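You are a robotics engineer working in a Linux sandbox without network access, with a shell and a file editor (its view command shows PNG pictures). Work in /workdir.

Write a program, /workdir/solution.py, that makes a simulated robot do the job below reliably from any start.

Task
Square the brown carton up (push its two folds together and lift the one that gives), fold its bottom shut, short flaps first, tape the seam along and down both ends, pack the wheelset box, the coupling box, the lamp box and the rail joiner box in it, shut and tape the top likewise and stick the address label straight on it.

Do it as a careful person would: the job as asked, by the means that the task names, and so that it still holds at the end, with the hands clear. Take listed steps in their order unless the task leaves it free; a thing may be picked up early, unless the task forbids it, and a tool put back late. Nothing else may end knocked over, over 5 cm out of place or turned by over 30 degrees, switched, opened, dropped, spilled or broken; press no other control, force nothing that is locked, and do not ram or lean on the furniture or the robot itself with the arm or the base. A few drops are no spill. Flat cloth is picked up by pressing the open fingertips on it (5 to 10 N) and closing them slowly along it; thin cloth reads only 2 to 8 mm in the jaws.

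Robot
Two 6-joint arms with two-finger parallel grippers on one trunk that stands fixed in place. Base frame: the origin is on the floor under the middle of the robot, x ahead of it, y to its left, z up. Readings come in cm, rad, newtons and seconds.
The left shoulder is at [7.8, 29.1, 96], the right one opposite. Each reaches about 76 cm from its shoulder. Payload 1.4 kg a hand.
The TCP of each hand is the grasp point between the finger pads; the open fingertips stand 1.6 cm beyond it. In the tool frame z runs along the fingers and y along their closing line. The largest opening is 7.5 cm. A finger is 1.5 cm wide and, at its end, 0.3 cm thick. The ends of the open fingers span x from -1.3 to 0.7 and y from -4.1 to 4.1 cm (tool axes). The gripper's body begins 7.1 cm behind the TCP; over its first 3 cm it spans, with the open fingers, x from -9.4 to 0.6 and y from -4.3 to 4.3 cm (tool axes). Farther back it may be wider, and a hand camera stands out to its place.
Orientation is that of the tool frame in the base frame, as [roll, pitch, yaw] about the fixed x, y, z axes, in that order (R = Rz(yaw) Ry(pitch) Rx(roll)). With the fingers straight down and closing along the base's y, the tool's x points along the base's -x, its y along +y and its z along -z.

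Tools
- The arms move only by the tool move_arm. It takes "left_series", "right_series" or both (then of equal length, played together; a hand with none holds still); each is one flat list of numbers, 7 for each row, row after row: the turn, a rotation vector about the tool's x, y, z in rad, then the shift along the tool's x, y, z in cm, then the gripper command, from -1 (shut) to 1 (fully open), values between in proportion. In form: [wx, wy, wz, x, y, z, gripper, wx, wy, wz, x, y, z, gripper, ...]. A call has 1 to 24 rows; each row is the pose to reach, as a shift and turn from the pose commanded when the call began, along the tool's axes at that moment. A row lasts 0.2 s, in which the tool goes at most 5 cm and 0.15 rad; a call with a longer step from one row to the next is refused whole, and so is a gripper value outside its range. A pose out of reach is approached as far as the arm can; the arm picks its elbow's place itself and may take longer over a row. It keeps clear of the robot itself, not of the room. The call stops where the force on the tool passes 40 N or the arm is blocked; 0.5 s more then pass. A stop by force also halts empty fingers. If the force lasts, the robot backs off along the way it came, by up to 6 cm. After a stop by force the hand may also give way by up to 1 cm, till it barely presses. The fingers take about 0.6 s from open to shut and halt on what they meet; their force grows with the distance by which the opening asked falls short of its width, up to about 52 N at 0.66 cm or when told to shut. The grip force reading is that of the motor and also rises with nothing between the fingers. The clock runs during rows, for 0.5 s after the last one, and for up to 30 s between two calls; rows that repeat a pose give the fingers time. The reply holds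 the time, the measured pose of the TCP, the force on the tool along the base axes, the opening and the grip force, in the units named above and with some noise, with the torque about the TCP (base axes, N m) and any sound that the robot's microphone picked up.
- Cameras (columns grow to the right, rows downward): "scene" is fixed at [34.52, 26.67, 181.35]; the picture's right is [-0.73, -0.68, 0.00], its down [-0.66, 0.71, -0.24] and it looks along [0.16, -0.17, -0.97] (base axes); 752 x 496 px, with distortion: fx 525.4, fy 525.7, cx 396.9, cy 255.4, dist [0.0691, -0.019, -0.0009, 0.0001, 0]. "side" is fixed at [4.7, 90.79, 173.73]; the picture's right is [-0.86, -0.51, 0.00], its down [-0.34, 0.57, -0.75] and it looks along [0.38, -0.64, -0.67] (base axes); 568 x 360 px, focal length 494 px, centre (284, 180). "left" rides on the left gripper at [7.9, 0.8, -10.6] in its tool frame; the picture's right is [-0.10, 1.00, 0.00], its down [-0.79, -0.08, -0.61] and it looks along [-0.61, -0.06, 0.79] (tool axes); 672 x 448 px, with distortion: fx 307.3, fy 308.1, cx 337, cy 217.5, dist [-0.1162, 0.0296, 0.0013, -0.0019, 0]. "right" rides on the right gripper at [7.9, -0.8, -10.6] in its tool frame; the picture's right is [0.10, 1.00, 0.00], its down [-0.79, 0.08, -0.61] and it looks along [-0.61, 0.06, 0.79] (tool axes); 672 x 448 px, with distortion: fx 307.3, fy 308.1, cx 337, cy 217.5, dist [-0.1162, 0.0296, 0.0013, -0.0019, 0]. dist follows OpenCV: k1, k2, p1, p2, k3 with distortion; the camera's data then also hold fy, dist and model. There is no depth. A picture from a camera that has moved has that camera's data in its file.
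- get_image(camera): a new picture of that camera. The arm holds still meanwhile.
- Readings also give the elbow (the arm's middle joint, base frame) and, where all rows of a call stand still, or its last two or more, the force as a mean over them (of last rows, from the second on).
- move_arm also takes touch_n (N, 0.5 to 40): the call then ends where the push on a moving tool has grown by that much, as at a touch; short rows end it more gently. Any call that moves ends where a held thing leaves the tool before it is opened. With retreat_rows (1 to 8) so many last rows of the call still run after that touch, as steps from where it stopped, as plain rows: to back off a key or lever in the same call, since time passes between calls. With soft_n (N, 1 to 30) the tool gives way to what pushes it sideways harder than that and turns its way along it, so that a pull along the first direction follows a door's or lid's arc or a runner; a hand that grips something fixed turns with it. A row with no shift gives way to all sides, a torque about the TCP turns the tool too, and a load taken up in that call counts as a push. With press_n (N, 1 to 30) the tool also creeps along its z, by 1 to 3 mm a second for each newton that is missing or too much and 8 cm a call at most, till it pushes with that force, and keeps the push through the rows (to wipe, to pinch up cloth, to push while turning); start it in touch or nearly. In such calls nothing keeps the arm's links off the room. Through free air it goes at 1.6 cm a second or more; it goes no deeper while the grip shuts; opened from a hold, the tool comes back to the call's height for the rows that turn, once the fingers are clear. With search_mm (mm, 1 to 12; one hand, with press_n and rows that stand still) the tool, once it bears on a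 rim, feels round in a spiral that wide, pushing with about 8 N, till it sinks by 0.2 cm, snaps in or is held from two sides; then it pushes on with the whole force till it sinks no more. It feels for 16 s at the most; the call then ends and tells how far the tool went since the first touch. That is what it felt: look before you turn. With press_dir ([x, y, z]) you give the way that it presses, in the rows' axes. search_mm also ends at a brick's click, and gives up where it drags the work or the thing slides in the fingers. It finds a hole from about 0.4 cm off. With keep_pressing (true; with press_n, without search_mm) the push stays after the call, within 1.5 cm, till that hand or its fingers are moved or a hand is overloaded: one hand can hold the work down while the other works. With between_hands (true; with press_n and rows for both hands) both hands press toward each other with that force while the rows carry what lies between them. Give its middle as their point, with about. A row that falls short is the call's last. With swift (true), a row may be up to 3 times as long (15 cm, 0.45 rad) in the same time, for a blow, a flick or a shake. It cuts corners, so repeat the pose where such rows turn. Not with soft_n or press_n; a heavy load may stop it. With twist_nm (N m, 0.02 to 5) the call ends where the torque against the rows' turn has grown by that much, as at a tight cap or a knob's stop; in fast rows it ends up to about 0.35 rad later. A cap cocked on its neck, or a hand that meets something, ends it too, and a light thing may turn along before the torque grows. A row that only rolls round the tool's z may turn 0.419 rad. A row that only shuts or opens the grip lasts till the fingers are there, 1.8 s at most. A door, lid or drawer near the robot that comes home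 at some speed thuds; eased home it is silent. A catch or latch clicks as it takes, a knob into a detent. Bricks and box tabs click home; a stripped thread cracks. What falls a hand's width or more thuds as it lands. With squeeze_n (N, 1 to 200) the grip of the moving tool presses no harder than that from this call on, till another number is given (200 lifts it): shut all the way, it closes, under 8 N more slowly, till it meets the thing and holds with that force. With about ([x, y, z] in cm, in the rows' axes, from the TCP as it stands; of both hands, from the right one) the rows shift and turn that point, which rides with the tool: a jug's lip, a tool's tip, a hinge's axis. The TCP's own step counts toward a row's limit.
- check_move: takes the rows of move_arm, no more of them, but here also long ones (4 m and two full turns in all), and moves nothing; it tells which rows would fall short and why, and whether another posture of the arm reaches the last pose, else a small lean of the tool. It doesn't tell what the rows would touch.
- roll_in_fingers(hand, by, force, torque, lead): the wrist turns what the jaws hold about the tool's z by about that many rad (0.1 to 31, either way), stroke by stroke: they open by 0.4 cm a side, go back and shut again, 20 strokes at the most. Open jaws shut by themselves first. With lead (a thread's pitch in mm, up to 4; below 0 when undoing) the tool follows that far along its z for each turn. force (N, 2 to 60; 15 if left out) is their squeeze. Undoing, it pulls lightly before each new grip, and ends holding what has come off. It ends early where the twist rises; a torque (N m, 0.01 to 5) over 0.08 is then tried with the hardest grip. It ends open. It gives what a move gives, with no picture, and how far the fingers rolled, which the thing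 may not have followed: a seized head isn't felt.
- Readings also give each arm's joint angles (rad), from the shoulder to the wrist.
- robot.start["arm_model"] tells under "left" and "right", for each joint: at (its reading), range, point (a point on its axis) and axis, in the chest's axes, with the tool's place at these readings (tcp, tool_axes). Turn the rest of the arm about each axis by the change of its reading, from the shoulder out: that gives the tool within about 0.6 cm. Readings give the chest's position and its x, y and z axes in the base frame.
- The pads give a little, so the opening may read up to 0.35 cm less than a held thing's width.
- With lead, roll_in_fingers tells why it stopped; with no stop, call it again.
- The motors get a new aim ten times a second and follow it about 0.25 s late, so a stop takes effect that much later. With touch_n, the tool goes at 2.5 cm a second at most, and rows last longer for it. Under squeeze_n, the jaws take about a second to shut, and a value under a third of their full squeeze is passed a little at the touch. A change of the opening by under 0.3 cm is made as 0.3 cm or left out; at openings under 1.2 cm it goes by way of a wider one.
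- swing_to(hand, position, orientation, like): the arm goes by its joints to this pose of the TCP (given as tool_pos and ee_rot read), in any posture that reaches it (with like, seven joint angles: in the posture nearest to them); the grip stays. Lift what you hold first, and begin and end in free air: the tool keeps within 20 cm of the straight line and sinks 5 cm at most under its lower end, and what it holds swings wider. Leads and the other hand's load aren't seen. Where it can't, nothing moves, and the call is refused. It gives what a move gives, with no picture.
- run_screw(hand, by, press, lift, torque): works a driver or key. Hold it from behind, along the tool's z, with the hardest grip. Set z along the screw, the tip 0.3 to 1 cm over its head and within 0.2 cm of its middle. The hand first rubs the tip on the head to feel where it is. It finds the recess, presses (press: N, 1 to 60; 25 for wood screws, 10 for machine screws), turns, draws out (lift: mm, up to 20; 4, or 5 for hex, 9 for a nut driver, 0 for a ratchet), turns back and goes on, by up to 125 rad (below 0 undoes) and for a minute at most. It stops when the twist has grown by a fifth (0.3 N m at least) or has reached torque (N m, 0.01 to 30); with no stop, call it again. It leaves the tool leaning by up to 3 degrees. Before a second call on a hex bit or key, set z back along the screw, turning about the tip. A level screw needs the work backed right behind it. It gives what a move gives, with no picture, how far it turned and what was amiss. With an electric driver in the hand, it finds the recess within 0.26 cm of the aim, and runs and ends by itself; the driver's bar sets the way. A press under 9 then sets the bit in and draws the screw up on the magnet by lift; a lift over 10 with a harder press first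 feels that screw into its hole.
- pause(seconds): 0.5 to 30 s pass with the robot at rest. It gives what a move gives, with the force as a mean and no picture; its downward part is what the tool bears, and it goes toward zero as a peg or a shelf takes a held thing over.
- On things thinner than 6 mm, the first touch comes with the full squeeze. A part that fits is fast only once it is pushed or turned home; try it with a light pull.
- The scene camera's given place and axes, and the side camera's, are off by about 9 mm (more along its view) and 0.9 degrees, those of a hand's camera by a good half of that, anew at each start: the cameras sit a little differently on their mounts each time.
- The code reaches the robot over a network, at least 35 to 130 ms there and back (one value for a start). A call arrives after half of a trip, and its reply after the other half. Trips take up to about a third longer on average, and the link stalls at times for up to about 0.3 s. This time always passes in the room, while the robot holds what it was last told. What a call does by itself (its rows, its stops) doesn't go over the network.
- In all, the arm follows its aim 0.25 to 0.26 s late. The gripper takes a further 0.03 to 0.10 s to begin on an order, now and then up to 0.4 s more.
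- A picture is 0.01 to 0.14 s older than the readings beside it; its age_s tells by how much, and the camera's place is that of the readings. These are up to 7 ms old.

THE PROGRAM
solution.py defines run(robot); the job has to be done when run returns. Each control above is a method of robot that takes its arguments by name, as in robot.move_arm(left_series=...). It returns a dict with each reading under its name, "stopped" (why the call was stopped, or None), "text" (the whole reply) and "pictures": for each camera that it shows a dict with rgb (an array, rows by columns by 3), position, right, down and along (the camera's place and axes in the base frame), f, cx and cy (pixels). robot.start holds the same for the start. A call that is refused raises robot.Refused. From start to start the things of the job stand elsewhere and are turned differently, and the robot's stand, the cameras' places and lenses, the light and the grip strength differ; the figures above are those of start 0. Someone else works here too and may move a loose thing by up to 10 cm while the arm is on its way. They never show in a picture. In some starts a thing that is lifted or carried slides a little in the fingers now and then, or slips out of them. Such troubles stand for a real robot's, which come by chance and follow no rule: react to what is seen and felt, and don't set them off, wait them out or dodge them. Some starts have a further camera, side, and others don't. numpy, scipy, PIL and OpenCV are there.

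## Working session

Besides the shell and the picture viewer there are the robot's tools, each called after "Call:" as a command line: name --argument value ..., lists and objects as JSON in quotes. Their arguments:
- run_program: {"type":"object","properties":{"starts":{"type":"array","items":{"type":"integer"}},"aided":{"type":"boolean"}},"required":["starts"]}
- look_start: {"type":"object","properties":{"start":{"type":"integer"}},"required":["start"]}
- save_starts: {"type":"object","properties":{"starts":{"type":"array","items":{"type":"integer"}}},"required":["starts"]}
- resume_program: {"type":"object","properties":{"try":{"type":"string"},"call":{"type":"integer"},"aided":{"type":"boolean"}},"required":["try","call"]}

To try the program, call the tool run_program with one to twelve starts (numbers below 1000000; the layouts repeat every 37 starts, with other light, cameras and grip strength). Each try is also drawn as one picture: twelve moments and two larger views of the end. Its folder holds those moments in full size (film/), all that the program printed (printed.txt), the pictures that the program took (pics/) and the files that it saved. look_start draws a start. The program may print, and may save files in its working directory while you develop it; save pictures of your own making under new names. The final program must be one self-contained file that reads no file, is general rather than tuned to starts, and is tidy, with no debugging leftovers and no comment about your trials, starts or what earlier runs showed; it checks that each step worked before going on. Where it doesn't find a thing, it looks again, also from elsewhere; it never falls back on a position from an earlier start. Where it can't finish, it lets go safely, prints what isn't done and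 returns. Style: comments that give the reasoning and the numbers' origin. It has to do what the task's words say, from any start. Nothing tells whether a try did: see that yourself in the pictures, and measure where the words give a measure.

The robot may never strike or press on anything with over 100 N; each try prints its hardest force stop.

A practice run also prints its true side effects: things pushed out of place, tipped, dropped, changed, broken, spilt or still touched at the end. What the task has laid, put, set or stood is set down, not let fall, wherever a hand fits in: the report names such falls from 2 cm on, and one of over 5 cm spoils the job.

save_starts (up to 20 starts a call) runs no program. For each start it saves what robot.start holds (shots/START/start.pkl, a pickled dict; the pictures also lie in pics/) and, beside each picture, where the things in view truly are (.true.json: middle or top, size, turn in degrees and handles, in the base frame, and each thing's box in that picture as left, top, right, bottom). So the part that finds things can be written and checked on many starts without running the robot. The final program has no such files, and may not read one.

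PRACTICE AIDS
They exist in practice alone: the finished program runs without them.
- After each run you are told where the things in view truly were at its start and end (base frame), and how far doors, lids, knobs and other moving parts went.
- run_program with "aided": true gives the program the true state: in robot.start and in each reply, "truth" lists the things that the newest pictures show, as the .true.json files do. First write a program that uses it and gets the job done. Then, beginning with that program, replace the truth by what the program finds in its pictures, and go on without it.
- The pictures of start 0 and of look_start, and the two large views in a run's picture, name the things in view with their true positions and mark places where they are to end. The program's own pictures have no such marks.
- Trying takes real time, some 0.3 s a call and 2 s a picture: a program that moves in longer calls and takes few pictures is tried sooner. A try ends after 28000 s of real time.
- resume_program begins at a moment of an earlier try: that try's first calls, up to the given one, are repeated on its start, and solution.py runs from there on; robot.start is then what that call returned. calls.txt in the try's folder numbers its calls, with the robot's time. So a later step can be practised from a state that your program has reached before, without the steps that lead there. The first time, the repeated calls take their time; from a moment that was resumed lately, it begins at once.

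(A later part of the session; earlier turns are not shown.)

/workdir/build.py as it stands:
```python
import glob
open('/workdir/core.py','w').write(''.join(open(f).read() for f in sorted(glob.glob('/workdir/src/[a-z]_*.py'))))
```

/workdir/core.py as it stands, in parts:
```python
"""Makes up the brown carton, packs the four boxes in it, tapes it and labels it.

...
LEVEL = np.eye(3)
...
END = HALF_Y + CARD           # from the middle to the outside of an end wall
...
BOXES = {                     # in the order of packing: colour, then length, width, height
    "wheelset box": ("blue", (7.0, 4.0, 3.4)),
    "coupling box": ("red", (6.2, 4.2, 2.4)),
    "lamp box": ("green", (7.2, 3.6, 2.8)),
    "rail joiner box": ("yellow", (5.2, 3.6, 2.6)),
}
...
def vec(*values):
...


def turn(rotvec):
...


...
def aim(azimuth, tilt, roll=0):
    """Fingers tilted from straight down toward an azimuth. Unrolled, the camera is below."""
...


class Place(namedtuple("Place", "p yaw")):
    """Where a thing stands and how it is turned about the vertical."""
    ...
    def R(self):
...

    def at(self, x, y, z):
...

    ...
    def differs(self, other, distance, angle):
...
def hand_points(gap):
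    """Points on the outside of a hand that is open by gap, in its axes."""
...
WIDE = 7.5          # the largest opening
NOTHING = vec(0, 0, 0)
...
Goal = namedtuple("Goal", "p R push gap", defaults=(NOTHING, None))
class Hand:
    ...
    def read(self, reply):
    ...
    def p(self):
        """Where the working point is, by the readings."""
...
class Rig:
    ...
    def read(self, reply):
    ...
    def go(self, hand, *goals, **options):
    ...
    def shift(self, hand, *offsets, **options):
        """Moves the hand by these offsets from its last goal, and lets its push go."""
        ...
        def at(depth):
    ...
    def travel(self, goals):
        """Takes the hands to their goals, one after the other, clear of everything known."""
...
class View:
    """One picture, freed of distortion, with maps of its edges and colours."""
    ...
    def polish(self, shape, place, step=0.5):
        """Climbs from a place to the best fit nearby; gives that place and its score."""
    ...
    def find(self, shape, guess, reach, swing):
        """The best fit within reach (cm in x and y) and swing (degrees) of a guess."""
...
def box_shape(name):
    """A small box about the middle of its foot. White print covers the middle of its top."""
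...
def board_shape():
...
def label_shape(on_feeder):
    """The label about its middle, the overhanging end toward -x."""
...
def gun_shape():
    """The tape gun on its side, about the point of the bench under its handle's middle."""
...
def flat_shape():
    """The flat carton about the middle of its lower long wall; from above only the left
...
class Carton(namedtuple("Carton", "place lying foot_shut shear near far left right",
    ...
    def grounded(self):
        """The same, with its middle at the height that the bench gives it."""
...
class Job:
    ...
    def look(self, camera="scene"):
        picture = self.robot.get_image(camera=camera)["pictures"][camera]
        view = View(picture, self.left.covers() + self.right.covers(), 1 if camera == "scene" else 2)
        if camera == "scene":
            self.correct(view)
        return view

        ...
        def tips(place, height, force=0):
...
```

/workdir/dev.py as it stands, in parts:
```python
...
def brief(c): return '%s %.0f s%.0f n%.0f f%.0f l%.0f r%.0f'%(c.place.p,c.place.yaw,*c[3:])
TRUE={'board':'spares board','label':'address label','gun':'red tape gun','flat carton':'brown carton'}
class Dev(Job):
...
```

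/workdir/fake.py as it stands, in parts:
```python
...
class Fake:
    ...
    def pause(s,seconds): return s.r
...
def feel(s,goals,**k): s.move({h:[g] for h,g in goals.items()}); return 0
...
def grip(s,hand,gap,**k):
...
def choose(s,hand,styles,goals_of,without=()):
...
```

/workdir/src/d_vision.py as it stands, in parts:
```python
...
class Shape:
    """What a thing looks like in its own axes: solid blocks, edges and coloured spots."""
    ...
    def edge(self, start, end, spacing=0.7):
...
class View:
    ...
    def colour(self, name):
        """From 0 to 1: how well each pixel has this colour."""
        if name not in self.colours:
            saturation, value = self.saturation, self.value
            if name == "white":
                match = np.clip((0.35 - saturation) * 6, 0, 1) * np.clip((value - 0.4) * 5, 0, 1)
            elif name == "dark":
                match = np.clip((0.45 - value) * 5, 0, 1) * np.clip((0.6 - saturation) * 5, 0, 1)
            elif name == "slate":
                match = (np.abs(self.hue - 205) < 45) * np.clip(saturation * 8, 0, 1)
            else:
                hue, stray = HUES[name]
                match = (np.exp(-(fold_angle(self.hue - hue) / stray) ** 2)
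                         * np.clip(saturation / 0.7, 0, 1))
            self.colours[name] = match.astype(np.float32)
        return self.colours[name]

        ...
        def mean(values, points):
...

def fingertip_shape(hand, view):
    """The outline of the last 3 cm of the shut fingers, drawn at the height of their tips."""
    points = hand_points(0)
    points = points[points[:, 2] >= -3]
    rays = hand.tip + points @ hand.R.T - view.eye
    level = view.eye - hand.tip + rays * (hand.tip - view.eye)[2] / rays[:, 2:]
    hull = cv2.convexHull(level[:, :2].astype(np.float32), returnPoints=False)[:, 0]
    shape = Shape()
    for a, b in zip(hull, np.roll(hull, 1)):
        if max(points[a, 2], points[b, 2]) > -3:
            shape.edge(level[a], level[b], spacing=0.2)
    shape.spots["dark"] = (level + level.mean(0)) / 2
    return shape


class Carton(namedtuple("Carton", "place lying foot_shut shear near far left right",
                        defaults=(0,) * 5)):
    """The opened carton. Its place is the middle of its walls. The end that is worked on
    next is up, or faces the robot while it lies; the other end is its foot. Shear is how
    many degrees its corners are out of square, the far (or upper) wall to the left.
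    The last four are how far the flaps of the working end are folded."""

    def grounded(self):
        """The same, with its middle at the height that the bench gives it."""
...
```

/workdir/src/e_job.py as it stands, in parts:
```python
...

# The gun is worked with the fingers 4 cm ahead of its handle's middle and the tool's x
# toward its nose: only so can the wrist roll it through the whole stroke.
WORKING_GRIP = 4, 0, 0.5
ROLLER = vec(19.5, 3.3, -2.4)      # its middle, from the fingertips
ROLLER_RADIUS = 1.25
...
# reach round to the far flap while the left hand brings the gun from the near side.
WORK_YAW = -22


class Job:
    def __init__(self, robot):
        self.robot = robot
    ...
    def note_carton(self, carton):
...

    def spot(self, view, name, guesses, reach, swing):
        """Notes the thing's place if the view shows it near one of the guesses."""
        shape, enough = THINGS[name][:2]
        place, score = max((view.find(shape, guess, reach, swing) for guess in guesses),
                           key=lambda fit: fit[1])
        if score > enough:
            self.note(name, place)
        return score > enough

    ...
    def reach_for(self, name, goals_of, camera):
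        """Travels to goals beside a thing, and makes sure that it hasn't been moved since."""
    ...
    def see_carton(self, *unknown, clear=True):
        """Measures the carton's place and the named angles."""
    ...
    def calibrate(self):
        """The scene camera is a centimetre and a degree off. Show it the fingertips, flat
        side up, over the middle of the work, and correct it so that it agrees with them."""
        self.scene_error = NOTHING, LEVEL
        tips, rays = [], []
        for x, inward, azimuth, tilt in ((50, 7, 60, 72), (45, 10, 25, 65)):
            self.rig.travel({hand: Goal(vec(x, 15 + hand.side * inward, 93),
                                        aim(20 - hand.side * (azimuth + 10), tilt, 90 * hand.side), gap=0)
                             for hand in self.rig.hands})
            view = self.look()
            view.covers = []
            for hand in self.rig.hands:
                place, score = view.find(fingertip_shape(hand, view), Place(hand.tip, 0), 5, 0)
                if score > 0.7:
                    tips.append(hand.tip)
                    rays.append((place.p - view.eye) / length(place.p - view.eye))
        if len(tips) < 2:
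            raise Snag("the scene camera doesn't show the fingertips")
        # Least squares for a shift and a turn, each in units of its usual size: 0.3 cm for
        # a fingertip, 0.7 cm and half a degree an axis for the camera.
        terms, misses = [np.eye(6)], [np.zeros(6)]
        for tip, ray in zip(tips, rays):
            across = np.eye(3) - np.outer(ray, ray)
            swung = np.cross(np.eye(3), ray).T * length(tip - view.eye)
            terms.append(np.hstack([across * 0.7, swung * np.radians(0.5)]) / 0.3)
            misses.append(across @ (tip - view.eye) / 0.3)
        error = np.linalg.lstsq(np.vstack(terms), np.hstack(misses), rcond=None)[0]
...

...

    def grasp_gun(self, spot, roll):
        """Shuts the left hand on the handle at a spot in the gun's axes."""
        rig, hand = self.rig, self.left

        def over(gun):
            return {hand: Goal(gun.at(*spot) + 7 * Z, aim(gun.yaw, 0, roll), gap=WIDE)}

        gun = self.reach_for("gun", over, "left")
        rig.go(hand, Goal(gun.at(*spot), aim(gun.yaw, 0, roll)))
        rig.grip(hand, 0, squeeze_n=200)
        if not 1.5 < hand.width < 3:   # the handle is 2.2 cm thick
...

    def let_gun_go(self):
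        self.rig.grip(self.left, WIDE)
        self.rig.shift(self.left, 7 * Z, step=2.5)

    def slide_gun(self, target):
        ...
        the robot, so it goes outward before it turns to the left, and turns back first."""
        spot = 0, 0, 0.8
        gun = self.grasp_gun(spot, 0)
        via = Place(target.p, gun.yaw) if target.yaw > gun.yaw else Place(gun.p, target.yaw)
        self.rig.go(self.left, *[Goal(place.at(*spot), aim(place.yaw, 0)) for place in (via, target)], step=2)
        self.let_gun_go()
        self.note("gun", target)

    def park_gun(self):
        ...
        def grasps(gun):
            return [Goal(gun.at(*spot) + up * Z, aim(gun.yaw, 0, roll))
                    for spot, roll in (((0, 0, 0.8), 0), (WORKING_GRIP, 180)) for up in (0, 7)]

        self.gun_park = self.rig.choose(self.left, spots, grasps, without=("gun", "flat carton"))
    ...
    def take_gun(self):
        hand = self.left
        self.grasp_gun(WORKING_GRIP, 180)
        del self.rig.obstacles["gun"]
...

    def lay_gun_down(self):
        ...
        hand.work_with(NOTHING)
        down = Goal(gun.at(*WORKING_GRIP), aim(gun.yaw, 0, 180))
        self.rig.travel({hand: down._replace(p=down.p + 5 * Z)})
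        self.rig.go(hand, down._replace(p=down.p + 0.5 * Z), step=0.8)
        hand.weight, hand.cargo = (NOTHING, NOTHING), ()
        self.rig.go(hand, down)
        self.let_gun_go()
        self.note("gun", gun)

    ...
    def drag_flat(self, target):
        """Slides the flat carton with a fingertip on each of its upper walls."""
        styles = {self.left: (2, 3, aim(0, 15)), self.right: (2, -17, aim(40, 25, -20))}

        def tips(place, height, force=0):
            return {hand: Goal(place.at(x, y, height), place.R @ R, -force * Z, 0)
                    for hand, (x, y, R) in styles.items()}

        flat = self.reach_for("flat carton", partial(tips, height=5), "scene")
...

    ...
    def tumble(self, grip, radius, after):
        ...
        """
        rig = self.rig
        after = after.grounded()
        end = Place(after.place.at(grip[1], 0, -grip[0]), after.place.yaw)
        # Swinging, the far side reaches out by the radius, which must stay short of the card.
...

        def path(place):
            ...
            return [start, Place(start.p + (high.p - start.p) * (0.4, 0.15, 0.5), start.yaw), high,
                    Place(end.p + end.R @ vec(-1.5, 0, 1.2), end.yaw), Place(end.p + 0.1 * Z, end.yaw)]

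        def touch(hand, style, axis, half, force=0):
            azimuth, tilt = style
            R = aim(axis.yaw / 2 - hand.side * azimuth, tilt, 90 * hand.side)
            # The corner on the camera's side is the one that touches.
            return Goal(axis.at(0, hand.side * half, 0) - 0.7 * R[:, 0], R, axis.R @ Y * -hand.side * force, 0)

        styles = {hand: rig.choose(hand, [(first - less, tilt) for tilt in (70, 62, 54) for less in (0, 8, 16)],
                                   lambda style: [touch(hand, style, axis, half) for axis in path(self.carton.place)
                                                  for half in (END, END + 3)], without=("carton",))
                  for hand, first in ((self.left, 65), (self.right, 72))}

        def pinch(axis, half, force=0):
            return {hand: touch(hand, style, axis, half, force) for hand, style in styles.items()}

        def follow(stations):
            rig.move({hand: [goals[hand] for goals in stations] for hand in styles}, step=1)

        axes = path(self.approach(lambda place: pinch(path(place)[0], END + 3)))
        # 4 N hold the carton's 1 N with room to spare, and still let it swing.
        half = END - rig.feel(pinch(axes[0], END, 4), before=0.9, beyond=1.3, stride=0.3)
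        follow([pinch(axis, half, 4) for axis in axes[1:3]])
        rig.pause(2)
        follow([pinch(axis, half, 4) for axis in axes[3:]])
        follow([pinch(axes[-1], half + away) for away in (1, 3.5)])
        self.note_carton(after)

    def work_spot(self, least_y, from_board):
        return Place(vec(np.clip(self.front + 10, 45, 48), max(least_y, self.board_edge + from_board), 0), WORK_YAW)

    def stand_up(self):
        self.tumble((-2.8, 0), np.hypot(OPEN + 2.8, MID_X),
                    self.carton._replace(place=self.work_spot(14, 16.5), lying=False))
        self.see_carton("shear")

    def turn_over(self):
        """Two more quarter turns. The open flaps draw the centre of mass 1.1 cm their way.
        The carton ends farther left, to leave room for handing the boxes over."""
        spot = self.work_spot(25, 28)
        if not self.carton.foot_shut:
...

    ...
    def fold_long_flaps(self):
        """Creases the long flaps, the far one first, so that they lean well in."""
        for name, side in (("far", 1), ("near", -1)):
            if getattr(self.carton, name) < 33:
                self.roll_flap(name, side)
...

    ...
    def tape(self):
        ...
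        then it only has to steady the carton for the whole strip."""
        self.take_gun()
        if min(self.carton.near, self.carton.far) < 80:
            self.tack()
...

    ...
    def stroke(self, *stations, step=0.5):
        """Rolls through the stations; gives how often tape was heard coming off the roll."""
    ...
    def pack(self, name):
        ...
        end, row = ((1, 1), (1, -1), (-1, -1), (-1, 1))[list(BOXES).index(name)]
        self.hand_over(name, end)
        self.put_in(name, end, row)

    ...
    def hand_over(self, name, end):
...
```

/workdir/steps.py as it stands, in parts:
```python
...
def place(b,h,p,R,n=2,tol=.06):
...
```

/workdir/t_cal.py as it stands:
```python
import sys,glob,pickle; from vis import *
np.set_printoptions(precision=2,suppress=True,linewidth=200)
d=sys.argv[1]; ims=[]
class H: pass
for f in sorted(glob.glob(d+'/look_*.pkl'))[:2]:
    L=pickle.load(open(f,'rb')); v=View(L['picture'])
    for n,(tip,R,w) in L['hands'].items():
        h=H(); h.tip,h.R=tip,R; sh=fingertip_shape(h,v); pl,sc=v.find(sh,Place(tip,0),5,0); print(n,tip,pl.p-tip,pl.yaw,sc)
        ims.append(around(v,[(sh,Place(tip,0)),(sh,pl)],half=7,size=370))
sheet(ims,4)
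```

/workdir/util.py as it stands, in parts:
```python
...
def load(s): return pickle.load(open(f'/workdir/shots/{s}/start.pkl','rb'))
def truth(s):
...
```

View /workdir/v/m.png

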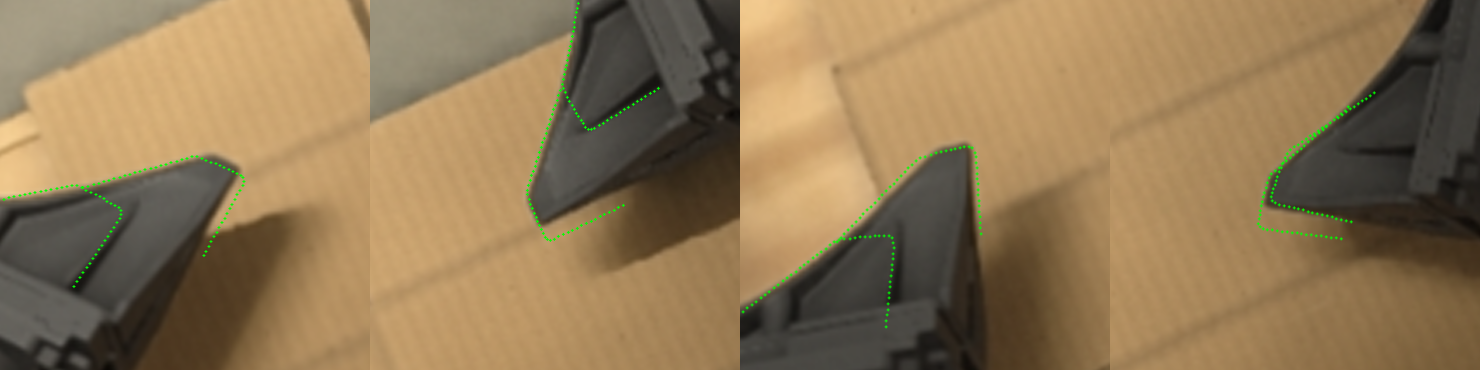

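```bash
cd /workdir && cat > t_depth.py <<'EOF'
from vis import *
import time,sys
from scipy.optimize import least_squares
np.set_printoptions(precision=1,suppress=True,linewidth=200)
def depth(v,shape,pl):
    ray=(pl.p-v.eye)/(pl.p-v.eye)[2]; dz=np.arange(-5,5.1,.5)
    fits=[v.polish(shape,Place(pl.p+ray*d,pl.yaw),.3) for d in dz]; sc=np.array([f[1] for f in fits])
    w=np.maximum(sc-.9*sc.max(),0); return (dz*w).sum()/w.sum(),sc.max()
for s in range(int(sys.argv[1]),int(sys.argv[2])):
    T=util.truth(s); v=View(util.load(s)['pictures']['scene']); t0=time.time()
    b,sc=v.find(board_shape(),Place(vec(57,-18,81.4),0),(12,16),30)
    f,sc=v.find(flat_shape(),Place(vec(48,20,80),0),(9,18),30)
    db,df=depth(v,board_shape(),b),depth(v,flat_shape(),f)
    # true camera from things
    obs=[]
    for n in BOXES:
        if n in T: p,sc=v.find(box_shape(n),b,(20,10),30); obs.append((p.p,vec(*T[n]['centre'][:2],81.4)))
    l,sc=max((v.find(label_shape(True),Place(b.at(11*e,0,7.5),b.yaw+90-90*e),5,10) for e in(1,-1)),key=lambda f:f[1]); obs.append((l.p,vec(*T['address label']['centre'])))
    if 'red tape gun' in T:
        g,sc=v.find(gun_shape(),Place(vec(42,42,80),0),(10,18),30)
        if sc>.7: obs.append((g.p+2.9*Z,vec(*T['red tape gun']['handles'][0])))
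    if 'brown carton' in T: obs.append((f.p,vec(*T['brown carton']['centre'][:2],80)))
    def res(e):
        out=[]
        for a,t in obs:
            r=turn(np.radians(e[3:]))@(a-v.eye); E=v.eye+e[:3]; out+=list((E+r*(t[2]-E[2])/r[2]-t)[:2]/.15)
        return np.r_[out,e[:3]/(.7,.7,1.5),e[3:]/.5]
    e=least_squares(res,np.zeros(6)).x
    tz=lambda p:-(e[:3]+(turn(np.radians(e[3:]))-LEVEL)@(p-v.eye))[2]
    print(s,'cam',e,'rms %.2f'%(res(e)[:-6].std()*.15),'board %.1f (%.2f) true %.1f'%(*db,tz(b.p)),'flat %.1f (%.2f) true %.1f'%(*df,tz(f.p)),len(obs),'%.0fs'%(time.time()-t0),flush=True)
EOF
python3 t_depth.py 0 16; tail -n +17 v/fake.txt
```

```text
0 cam [ 0.1  0.8  1.5  0.6 -0.1  0.1] rms 0.06 board -1.1 (1.01) true -1.1 flat -2.0 (0.34) true -1.5 6 2s
1 cam [ 0.4 -1.  -2.1 -0.6 -0.2 -0.7] rms 0.09 board 0.1 (0.62) true 1.4 flat 1.2 (0.31) true 1.8 6 2s
2 cam [ 0.2 -0.1 -0.1 -0.2 -0.2 -0.2] rms 0.07 board -1.5 (1.02) true -0.1 flat -2.7 (0.35) true 0.1 6 3s
3 cam [ 0.3 -1.1  0.4 -0.9 -0.1 -0.3] rms 0.04 board -1.0 (1.07) true -0.8 flat 0.2 (0.28) true -0.0 6 2s
4 cam [-0.3  0.4  0.8  0.4  0.2 -0. ] rms 0.06 board -1.7 (0.89) true -0.5 flat -1.1 (0.28) true -0.9 6 2s
5 cam [-0.1  0.  -1.1 -0.  -0.1  0. ] rms 0.11 board 1.5 (1.03) true 1.1 flat 1.5 (0.38) true 1.1 7 2s
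6 cam [-0.1 -1.  -1.2 -0.7  0.2 -0.1] rms 0.08 board 1.4 (0.90) true 1.2 flat 2.2 (0.35) true 1.6 6 1s
7 cam [ 0.6 -0.1 -0.4 -0.4 -0.5  0. ] rms 0.05 board -1.1 (1.01) true 0.1 flat -0.8 (0.33) true 0.5 6 2s
8 cam [ 0.3 -0.5 -0.7 -0.4 -0.2  0.6] rms 0.08 board 0.3 (1.01) true 0.5 flat 1.1 (0.28) true 0.9 6 2s
9 cam [ 0.5  0.4  0.1  0.3 -0.4 -0. ] rms 0.07 board -0.2 (1.05) true -0.1 flat -1.2 (0.30) true -0.3 5 2s
10 cam [ 0.4 -0.1 -0.2 -0.1 -0.2  0.1] rms 0.06 board 0.3 (0.79) true 0.0 flat 0.0 (0.28) true 0.2 6 2s
11 cam [-0.1 -0.2 -0.1  0.1  0.2  0.1] rms 0.06 board 0.9 (0.63) true 0.2 flat 0.5 (0.33) true 0.1 6 2s
12 cam [-0.2 -0.2 -1.  -0.3  0.2 -0. ] rms 0.06 board -0.4 (0.99) true 1.0 flat 0.2 (0.29) true 1.1 6 2s
13 cam [ 0.2 -0.4  0.5 -0.6 -0.2  0. ] rms 0.12 board -2.5 (0.73) true -0.8 flat -1.7 (0.30) true -0.4 6 2s
14 cam [ 0.1 -0.4 -1.3 -0.4  0.1 -0.2] rms 0.06 board 1.1 (0.99) true 1.4 flat 2.2 (0.36) true 1.6 5 2s
15 cam [-0.4  0.  -0.4 -0.1  0.3  0.6] rms 0.09 board -0.7 (0.70) true 0.5 flat 0.8 (0.39) true 0.6 5 3s
16 calls 12 rows 105 7s FAIL square the carton up: the right hand can't reach [50.  9. 85.] ['square1176', 'drag_flat1167', 'reach_for29']
17 calls 316 rows 3329 28s [2](0.0, 'r', 'D', 'travel') fold_short_flaps:r ease -0.5 [12](-0.08, 'r', 'D', 'fold')
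18 calls 316 rows 3392 28s fold_short_flaps:r ease -0.5 [12](-0.08, 'r', 'D', 'fold')
19 calls 6 rows 69 4s FAIL lay the tape gun ready: the left hand can't reach [49. 47. 88.] ['park_gun1130', 'slide_gun1112', 'grasp_gun1096']
```

```bash
cd /workdir && pkill -f fake.py; python3 - <<'EOF'
import re
p='src/d_vision.py'; s=open(p).read()
old=s[s.index('def fingertip_shape'):s.index('class Carton(')]
new='''def fingertip_shape(hand, view):
    """The outline of the last 3 cm of the shut fingers, drawn at the height of their tips."""
    points = np.array([(x, y * thick, -back) for y in (-1, 1) for x, thick, back in (
        (0.6, 0.3, 0), (-0.9, 0.2, 0), (0.6, 0.7, 3), (-3.9, 0.3, 3))])
    rays = hand.tip + points @ hand.R.T - view.eye
    level = view.eye - hand.tip + rays * (hand.tip - view.eye)[2] / rays[:, 2:]
    hull = cv2.convexHull(level[:, :2].astype(np.float32), returnPoints=False)[:, 0]
    shape = Shape()
    for a, b in zip(hull, np.roll(hull, 1)):
        if max(points[a, 2], points[b, 2]) > -3:
            shape.edge(level[a], level[b], spacing=0.2)
    # The finger has a recess of the same shape; only its outline has light all round it.
    rim = np.vstack(shape.points)
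    outward = np.cross(np.vstack(shape.tangents), Z)
    outward *= np.sign((outward * (rim - level.mean(0))).sum(1))[:, None]
    shape.spots = {"dark": rim - 0.4 * outward, "light": rim + 0.5 * outward}
    return shape


'''
s=s.replace(old,new)
s=s.replace('''            elif name == "slate":''','''            elif name == "light":
                match = 1 - self.colour("dark")
            elif name == "slate":''')
open(p,'w').write(s)
EOF
python3 build.py; sed -i 's/\[(sh,Place(tip,0)),(sh,pl)\]/[(sh,pl)]/' t_cal.py; python3 t_cal.py runs/062_start31
```

```text
left [50.01 22.05 93.04] [0.31 0.09 0.  ] 2.3872212465694496 0.9486607786125636
right [50.12  7.99 93.11] [ 0.52 -0.07  0.  ] -2.2270782750351246 0.9920854985244707
left [44.97 25.05 93.09] [0.08 0.08 0.  ] 2.3312351021754543 1.0203780143272316
right [44.99  5.01 92.89] [ 0.53 -0.63  0.  ] -3.9835353002724063 1.0640445001144418
```

View /workdir/v/m.png

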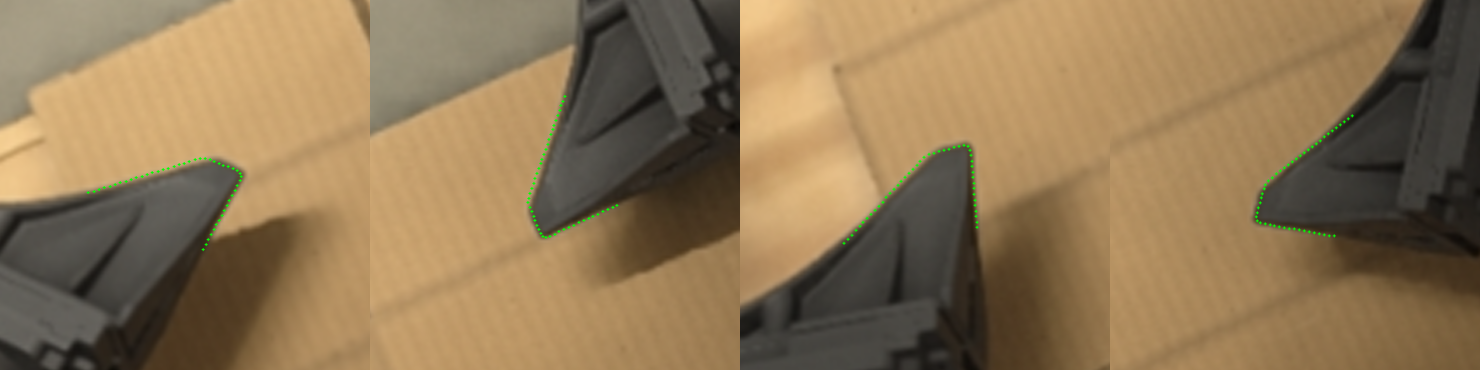

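```bash
cd /workdir && python3 - <<'EOF'
p='src/e_job.py'; s=open(p).read()
def rep(a,b,n=1):
    global s
    assert s.count(a)>=1,a
    s=s.replace(a,b)
rep('''        for x, inward, azimuth, tilt in ((50, 7, 60, 72), (45, 10, 25, 65)):
            self.rig.travel({hand: Goal(vec(x, 15 + hand.side * inward, 93),
                                        aim(20 - hand.side * (azimuth + 10), tilt, 90 * hand.side), gap=0)
                             for hand in self.rig.hands})
''','''        for poses in SHOWING:
            self.rig.travel({hand: Goal(vec(x, y, 93), aim(azimuth, 68, 90 * hand.side), gap=0)
                             for hand, (x, y, azimuth) in zip(self.rig.hands, poses)})
''')
rep("if score > 0.7:\n                    tips","if score > 0.8:\n                    tips")
rep('''WORK_YAW = -22
''','''WORK_YAW = -22

# Where the left and the right fingertips are shown to the scene camera: x, y and azimuth.
SHOWING = (((50, 38, -15), (48, -10, 45)), ((52, 22, -50), (52, 6, 80)), ((44, 20, -30), (42, 4, 60)))
''')
# gun
rep('''    def grasp_gun(self, spot, roll):
        """Shuts the left hand on the handle at a spot in the gun's axes."""
        rig, hand = self.rig, self.left

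        def over(gun):
            return {hand: Goal(gun.at(*spot) + 7 * Z, aim(gun.yaw, 0, roll), gap=WIDE)}

        gun = self.reach_for("gun", over, "left")
        rig.go(hand, Goal(gun.at(*spot), aim(gun.yaw, 0, roll)))
''','''    def grasp_gun(self, grasp):
        """Shuts the left hand on the handle; grasp gives its goal for a place of the gun."""
        rig, hand = self.rig, self.left
        gun = self.reach_for("gun", lambda gun: {hand: grasp(gun, 6)._replace(gap=WIDE)}, "left")
        rig.go(hand, grasp(gun))
''')
rep("self.rig.shift(self.left, 7 * Z, step=2.5)","self.rig.shift(self.left, 6 * Z, step=2.5)")
rep('''        spot = 0, 0, 0.8
        gun = self.grasp_gun(spot, 0)
        via = Place(target.p, gun.yaw) if target.yaw > gun.yaw else Place(gun.p, target.yaw)
        self.rig.go(self.left, *[Goal(place.at(*spot), aim(place.yaw, 0)) for place in (via, target)], step=2)
''','''        def way(gun):
            return gun, Place(target.p, gun.yaw) if target.yaw > gun.yaw else Place(gun.p, target.yaw), target

        tilt = self.rig.choose(self.left, (0, 8, 16, 24), lambda tilt: [
            sliding_grasp(tilt, place, up) for place in way(self.places["gun"]) for up in (0, 6)],
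            without=("gun", "flat carton"))
        gun = self.grasp_gun(partial(sliding_grasp, tilt))
        self.rig.go(self.left, *[sliding_grasp(tilt, place) for place in way(gun)[1:]], step=2)
''')
rep('''            return [Goal(gun.at(*spot) + up * Z, aim(gun.yaw, 0, roll))
                    for spot, roll in (((0, 0, 0.8), 0), (WORKING_GRIP, 180)) for up in (0, 7)]
''','''            return [grasp(gun, up) for grasp in (partial(sliding_grasp, 0), working_grasp) for up in (0, 6)]
''')
rep("self.grasp_gun(WORKING_GRIP, 180)","self.grasp_gun(working_grasp)")
rep('''        down = Goal(gun.at(*WORKING_GRIP), aim(gun.yaw, 0, 180))
        self.rig.travel({hand: down._replace(p=down.p + 5 * Z)})
        self.rig.go(hand, down._replace(p=down.p + 0.5 * Z), step=0.8)
        hand.weight, hand.cargo = (NOTHING, NOTHING), ()
        self.rig.go(hand, down)
''','''        self.rig.travel({hand: working_grasp(gun, 5)})
        self.rig.go(hand, working_grasp(gun, 0.5), step=0.8)
        hand.weight, hand.cargo = (NOTHING, NOTHING), ()
        self.rig.go(hand, working_grasp(gun))
''')
rep('''# The gun is worked with the fingers 4 cm ahead of its handle's middle and the tool's x
# toward its nose: only so can the wrist roll it through the whole stroke.
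WORKING_GRIP = 4, 0, 0.5
''','''
def sliding_grasp(tilt, gun, up=0):
    return Goal(gun.at(0, 0, 1 + up), aim(gun.yaw, tilt))


def working_grasp(gun, up=0):
    """4 cm ahead of the handle's middle, with the tool's x toward the gun's nose: only so
    can the wrist roll it through the whole stroke."""
    return Goal(gun.at(4, 0, 0.5 + up), aim(gun.yaw, 0, 180))


# The gun in the working grasp.
''')
# drag
rep('''        styles = {self.left: (2, 3, aim(0, 15)), self.right: (2, -17, aim(40, 25, -20))}

        def tips(place, height, force=0):
            return {hand: Goal(place.at(x, y, height), place.R @ R, -force * Z, 0)
                    for hand, (x, y, R) in styles.items()}
''','''        def tip(style, place, height, force=0):
            x, y, azimuth, tilt = style
            R = aim(azimuth, tilt)
            return Goal(place.at(x, y, height) - 0.6 * R[:, 0], R, -force * Z, 0)

        styles = {hand: self.rig.choose(
            hand, [(x, y, azimuth, tilt) for tilt in (15, 30, 45) for x in (0, -4)],
            lambda style: [tip(style, place, height) for place in (self.places["flat carton"], target)
                           for height in (1, 5)], without=("flat carton",))
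            for hand, y, azimuth in ((self.left, 5, -10), (self.right, -19, 40))}

        def tips(place, height, force=0):
            return {hand: tip(style, place, height, force) for hand, style in styles.items()}
''')
# carry
rep('''        rig = self.rig
        after = after.grounded()
        end = Place(after.place.at(grip[1], 0, -grip[0]), after.place.yaw)''','''        after = after.grounded()
        end = Place(after.place.at(grip[1], 0, -grip[0]), after.place.yaw)''')
rep('''                    Place(end.p + end.R @ vec(-1.5, 0, 1.2), end.yaw), Place(end.p + 0.1 * Z, end.yaw)]

''','''                    Place(end.p + end.R @ vec(-1.5, 0, 1.2), end.yaw), Place(end.p + 0.1 * Z, end.yaw)]

        # 4 N hold the carton's 1 N with room to spare, and still let it swing.
        self.carry(path, 4)
        self.note_carton(after)

    def bring(self, spot):
        """Slides the standing carton to a spot, unless it is about there."""
        target = self.carton._replace(place=spot).grounded()
        if self.carton.place.differs(target.place, 3, 8):
            self.carry(lambda place: [place, target.place], 6)
            self.note_carton(target)
            self.see_carton()

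    def carry(self, path, force):
        """Pinches the end walls and takes the line between the fingertips along a path,
        which is a function of the carton's place."""
        rig = self.rig

''')
rep('''        # 4 N hold the carton's 1 N with room to spare, and still let it swing.
        half = END - rig.feel(pinch(axes[0], END, 4), before=0.9, beyond=1.3, stride=0.3)
        follow([pinch(axis, half, 4) for axis in axes[1:3]])
        rig.pause(2)
        follow([pinch(axis, half, 4) for axis in axes[3:]])
        follow([pinch(axes[-1], half + away) for away in (1, 3.5)])
        self.note_carton(after)
''','''        half = END - rig.feel(pinch(axes[0], END, force), before=0.9, beyond=1.3, stride=0.3)
        follow([pinch(axis, half, force) for axis in axes[1:3]])
        if axes[3:]:
            rig.pause(2)   # for the swing to die down
            follow([pinch(axis, half, force) for axis in axes[3:]])
        follow([pinch(axes[-1], half + away) for away in (1, 3.5)])
''')
rep('''    def work_spot(self, least_y, from_board):
        return Place(vec(np.clip(self.front + 10, 45, 48), max(least_y, self.board_edge + from_board), 0), WORK_YAW)
''','''    def work_spot(self, least_y=14, from_board=16.5):
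        return Place(vec(np.clip(self.front + 10, 45, 48), max(least_y, self.board_edge + from_board), 0), WORK_YAW)

    def packing_spot(self):
        """Farther left, to leave room for handing the boxes over."""
        return self.work_spot(25, 28)
''')
rep("self.work_spot(14, 16.5)","self.work_spot()")
rep('''1.1 cm their way.
        The carton ends farther left, to leave room for handing the boxes over."""
        spot = self.work_spot(25, 28)''','''1.1 cm their way."""
        spot = self.packing_spot()''')
rep('''        rig = self.rig
        fingers = hand_points(0)''','''        self.bring(self.work_spot())
        rig = self.rig
        fingers = hand_points(0)''')
rep('''        for name, side in (("far", 1), ("near", -1)):
            if''','''        self.bring(self.work_spot())
        for name, side in (("far", 1), ("near", -1)):
            if''')
rep('''        self.take_gun()
        if min''','''        self.bring(self.work_spot())
        self.take_gun()
        if min''')
rep('''        self.hand_over(name, end)
''','''        self.bring(self.packing_spot())
        self.hand_over(name, end)
''')
open(p,'w').write(s)
p='fake.py'; s=open(p).read()
a=s.index("        for x, inward"); b=s.index("    def spot")
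s=s[:a]+'''        for poses in SHOWING: s.rig.travel({hand: Goal(vec(x, y, 93), aim(azimuth, 68, 90 * hand.side), gap=0) for hand, (x, y, azimuth) in zip(s.rig.hands, poses)})
'''+s[b:]
open(p,'w').write(s)
EOF
python3 build.py; python3 fake.py 31 0 10 & python3 fake.py 20 19 4; wait
```

```text
20 calls 324 rows 3420 22s carry:l ease 0.4 slide_gun:l ease 0.4
31 calls 320 rows 3342 26s carry:l ease 0.4
0 calls 323 rows 3457 24s [10](-0.01, 'l', 'D', 'travel') [11](-0.0, 'l', 'J4', 'put_in') carry:l ease 0.4
19 calls 323 rows 3462 27s [10](-0.01, 'l', 'J4', 'put_in') [11](-0.0, 'l', 'J4', 'put_in') carry:l ease 0.4
4 calls 323 rows 3424 21s [10](-0.01, 'l', 'J4', 'put_in') [11](-0.0, 'l', 'J4', 'put_in') carry:l ease 0.4
10 calls 319 rows 3366 24s [10](-0.03, 'l', 'J4', 'put_in') [11](-0.02, 'l', 'J4', 'put_in') carry:l ease 0.4
```

Call:
run_program --starts '[31]' --aided true

```text
start 31: the program ran to its end; ended at 201 s after 112 calls; force stops 0; side effects: none; picture: runs/063_start31/film.png
truly, at the start (base frame, cm): brown carton middle [48.0, 20.5, 80.2], turned -90.0 degrees; wheelset box middle [45.0, -12.7, 83.1], turned 0.0 degrees; brown carton inside top [44.0, 20.5, 87.6], turned -90.0 degrees; coupling box middle [44.9, -22.1, 82.6], turned 2.0 degrees; lamp box middle [55.3, -12.7, 82.8], turned -2.0 degrees; rail joiner box middle [55.0, -22.1, 82.7], turned -2.0 degrees; address label middle [67.0, -17.5, 88.9], turned -90.0 degrees; spares board middle [56.0, -17.5, 80.7], turned -90.0 degrees; brown carton back bottom flap middle [39.7, 6.0, 81.1], turned to 0.0 degrees (shut 90.0, open 0.0); brown carton right bottom flap middle [40.1, 2.7, 80.4], turned to -0.0 degrees (shut 90.0, open 0.0); brown carton front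 bottom flap middle [39.7, 20.5, 80.2], turned to 0.0 degrees (shut 90.0, open 0.0); brown carton left bottom flap middle [40.1, 23.8, 80.8], turned to 0.0 degrees (shut 90.0, open 0.0); brown carton back wall middle [48.0, 6.0, 81.1], turned to 178.0 degrees (shut 90.0, open 0.0); label feeder middle [69.6, -17.5, 85.1], turned -90.0 degrees; brown carton right wall middle [48.0, 2.7, 80.4], turned to 2.0 degrees (shut 90.0, open 0.0); brown carton left wall middle [48.0, 23.8, 80.8], turned to 2.0 degrees (shut 90.0, open 0.0)
truly, at the end (base frame, cm): brown carton middle [49.2, 28.4, 80.2], turned -91.0 degrees; wheelset box middle [45.0, -12.7, 83.1], turned 0.0 degrees; brown carton inside top [45.2, 28.5, 87.6], turned -91.0 degrees; coupling box middle [44.9, -22.1, 82.6], turned 2.0 degrees; lamp box middle [55.3, -12.7, 82.8], turned -2.0 degrees; rail joiner box middle [55.0, -22.1, 82.7], turned -2.0 degrees; address label middle [67.0, -17.5, 88.9], turned -90.0 degrees; brown carton back wall middle [48.8, 13.9, 81.1], turned to 178.0 degrees (shut 90.0, open 0.0); brown carton back bottom flap middle [40.6, 14.1, 81.1], turned to 0.0 degrees (shut 90.0, open 0.0); brown carton left wall middle [49.3, 31.7, 80.8], turned to 2.0 degrees (shut 90.0, open 0.0); brown carton left bottom flap middle [41.4, 31.9, 80.8], turned to 0.0 degrees (shut 90.0, open 0.0); brown carton front bottom flap middle [40.9, 28.6, 80.2], turned to 0.1 degrees (shut 90.0, open 0.0); brown carton back top flap middle [57.1, 13.7, 81.1], turned to 0.0 degrees (shut 90.0, open 0.0); brown carton left top flap middle [57.1, 31.5, 80.8], turned to 0.0 degrees (shut 90.0, open 0.0); brown carton front top flap middle [57.4, 28.2, 80.2], turned to 0.0 degrees (shut 90.0, open 0.0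); leaflet middle [79.0, 15.0, 93.3], turned -90.0 degrees
truly, parts that move: brown carton back bottom flap turns from 90 (shut) to 0 (open) degrees: 0 at the start, 0 to 0 on the way, 0 at the end; brown carton right bottom flap turns from 90 (shut) to 0 (open) degrees: -0 at the start, -0 to -0 on the way, -0 at the end; brown carton front bottom flap turns from 90 (shut) to 0 (open) degrees: 0 at the start, 0 to 0.1 on the way, 0.1 at the end; brown carton left bottom flap turns from 90 (shut) to 0 (open) degrees: 0 at the start, 0 to 0 on the way, 0 at the end; brown carton back wall turns from 90 (shut) to 0 (open) degrees: 178 at the start, 177.9 to 178 on the way, 178 at the end; brown carton right wall turns from 90 (shut) to 0 (open) degrees: 2 at the start, 2 to 2.1 on the way, 2 at the end; brown carton left wall turns from 90 (shut) to 0 (open) degrees: 2 at the start, 2 to 2.1 on the way, 2 at the end; brown carton left top flap turns from 90 (shut) to 0 (open) degrees: 0 at the start, 0 to 0 on the way, 0 at the end
[0] call 0 t0 find the things
    label [ 66.9 -17.8] -1 err [-0.1 -0.3]
    wheelset box [ 44.9 -12.9] -1 err [-0.1 -0.2]
    coupling box [ 44.5 -22.4] 2 err [-0.4 -0.3]
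    lamp box [ 55.2 -13. ] -3 err [-0.1 -0.3]
    rail joiner box [ 54.8 -22.5] -3 err [-0.2 -0.4]
    flat carton [47.9 20.6] 0 err [-0.1  0.1]
    gun [41.9 40.8] 0 err [ 0.3 -0. ]
[1] call 13 t31 lay the tape gun ready
    gun [41.9 40.8] 0 err [ 0.3 -0. ]
    gun [41.9 40.8] 0 err [ 0.3 -0. ]
[2] call 29 t60 square the carton up
    flat carton [48.4 25. ] 0 err [-0.1  0.2]
FAILED at call 109 Snag('nothing was felt where it should be') ['square:1201', 'lean_over:1271', 'feel:492']
true [49.  21.2 80.6] -1 s-88 n0 f0 l0 r-0 0.006082842268921045
end call 112 t 200.8 real 161 s
```

```bash
cd /workdir && sed -n 30,125p runs/063_start31/calls.txt | cut -c1-170 | head -20; ls runs/063_start31/ | tr '\n' ' '; grep -n "def square" -A48 steps.py | head -90
```

```text
30 66.1 s move_arm
31 70.6 s move_arm
32 70.7 s get_image
33 72.5 s move_arm
34 73.8 s move_arm
35 74.7 s move_arm
36 75.5 s move_arm
37 77.8 s move_arm
38 81.8 s move_arm
39 83.5 s move_arm
40 85.8 s move_arm
41 87.7 s move_arm
42 88.5 s move_arm
43 89.4 s move_arm
44 89.5 s get_image
45 91.3 s move_arm
46 92.6 s move_arm
47 93.4 s move_arm
48 94.3 s move_arm
49 95.2 s move_arm
calls.txt film film.png look_003.pkl look_006.pkl look_009.pkl look_012.pkl look_015.pkl look_017.pkl look_019.pkl look_021.pkl look_023.pkl look_032.pkl look_044.pkl look_057.pkl look_070.pkl look_073.pkl look_076.pkl look_089.pkl look_110.pkl look_111.pkl look_112.pkl pics printed.txt solution.py 107:def square(b):
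108-    L,R=b.L,b.R
109-    for h0 in (.65,.8,.5,.65,.8,.5):
110-        r=crack(b,h0)
111-        if r: break
112-    else: raise Fail('shut')
113-    r0,RL,RR=r; c,Q=flat(b); e=Q@Y; d=Q@X
114-    B=r0+14.5*e-Z*.5; print('B',B,c-10.5*e)
115-    def u(t): t=np.radians(t); return -e*np.cos(t)+Z*np.sin(t)
116-    R1=Q@rz(5)@ry(-32)@rx(32)@DOWN
117-    def at(t,sq): return (B+u(t)*(14.5-sq),RR@rv(lg(RR.T@R1)*np.clip((t-20)/60,0,1)))
118-    both(b,{R:[at(20,1.5),at(30,1.2),at(40,1),at(50,.9)]},v=1.2); st(b,'50'); print(tip(R)-at(50,0)[0])
119-    both(b,{R:[at(60,.8),at(70,.7),at(80,.7)]},v=1.2); st(b,'80'); print(tip(R)-at(80,0)[0])
120-    both(b,{L:[(L.z0+Z*.5+e,RL),(L.z0+Z*3+e*4,RL)]}); st(b,'left off')
121-    both(b,{R:[at(90,.7)]},v=1.2); st(b,'90')
122-    RT=Q@ry(-25)@aim(-90,20,90); T=B+e*8.5+Z*.2; T[2]=80.7
123-    obs(b,'carton',c+Z*7.6,Q,(12,11,7.6))
124-    jboth(b,{L:(T+Z*16.5,RT)})
125-    tgo(b,L,T+Z*13.8,v=.5); st(b,'on top')
126-    both(b,{R:[(tip(R)+Z*1.5-e*3,R1)]}); st(b,'right off')
127-    both(b,{L:[(T+u(t)*13.8,RT) for t in (100,110,120)]},v=1.2); st(b,'120')
128-    both(b,{L:[(T+u(t)*14.1,RT) for t in (130,136)]},v=1.2); b.pause(10)
129-    both(b,{L:[(T+u(t)*14.3,RT) for t in (130,120,110,100,88)]},v=1.2); st(b,'90')
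130-    both(b,{L:[(T+Z*18,RT)]}); st(b,'free')
131-def stand(b):
132-    "middle of the walls and axes of a carton that stands"
133-    l,r=A(*b.T['left wall']['centre']),A(*b.T['right wall']['centre']); v=l-r
134-    if v[1]<0: v=-v
135-    return (l+r)/2,rz(np.degrees(np.arctan2(-v[0],v[1])))
136-FING=dense(0); FING=FING[FING[:,2]>-8]
137-def on_flap(hinge,inward,a,R,r=6.,gap=0.):
138-    "fingertip place at which the shut fingers just touch the outside of a flap folded by a degrees"
139-    t=np.radians(a); u=inward*np.sin(t)+Z*np.cos(t); n=-inward*np.cos(t)+Z*np.sin(t)
140-    P=FING@R.T; mid=R[:,0]*-.3; P=P-mid
141-    off=np.max(-(P@n)[P@u+r<7.4],initial=0)
142-    return hinge+u*r+n*(off+.35+gap)-mid,R
143-def mix(R0,R1,f): return R0@rv(lg(R0.T@R1)*np.clip(f,0,1))
144-def series(b,W,**kw): return both(b,{h:[w[h] for w in W] for h in W[0]},**kw)
145-def short_flaps(b,top=134,dwell=15,start=0):
146-    L,R=b.L,b.R; c,Q=stand(b); obs(b,'carton',c,Q,(7.6,11,12))
147-    O0={L:Q@ry(-20)@aim(-90,50,0),R:Q@ry(-12)@aim(90,50,0)}
148-    O1={L:Q@ry(-20)@aim(-90,24,0),R:Q@ry(-18)@aim(90,26,0)}
149-    def at(a,r=5.7,gap=0): return {h:on_flap(c+Q@A(.5,h.side*10.4,4.15),-Q@Y*h.side,a,mix(O0[h],O1[h],(a-70)/55),r,gap) for h in O0}
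150-    if not start: jboth(b,at(0,5,3),-1); series(b,[at(0,5,1),at(0,5),at(20,5),at(40,5)],v=.7)
151-    series(b,[at(a) for a in [*range(60,top,10),top]],v=.7); st(b,'top')
152-    b.pause(dwell)
153-    series(b,[at(a) for a in range(top-10,69,-10)]+[at(70,5.7,2)],v=1.5); st(b,'back')
154-    series(b,[at(30,8,2)]); st(b,'free')
155-def pinch(b,P0,psi0,path,sq=.7,turn=True):
```

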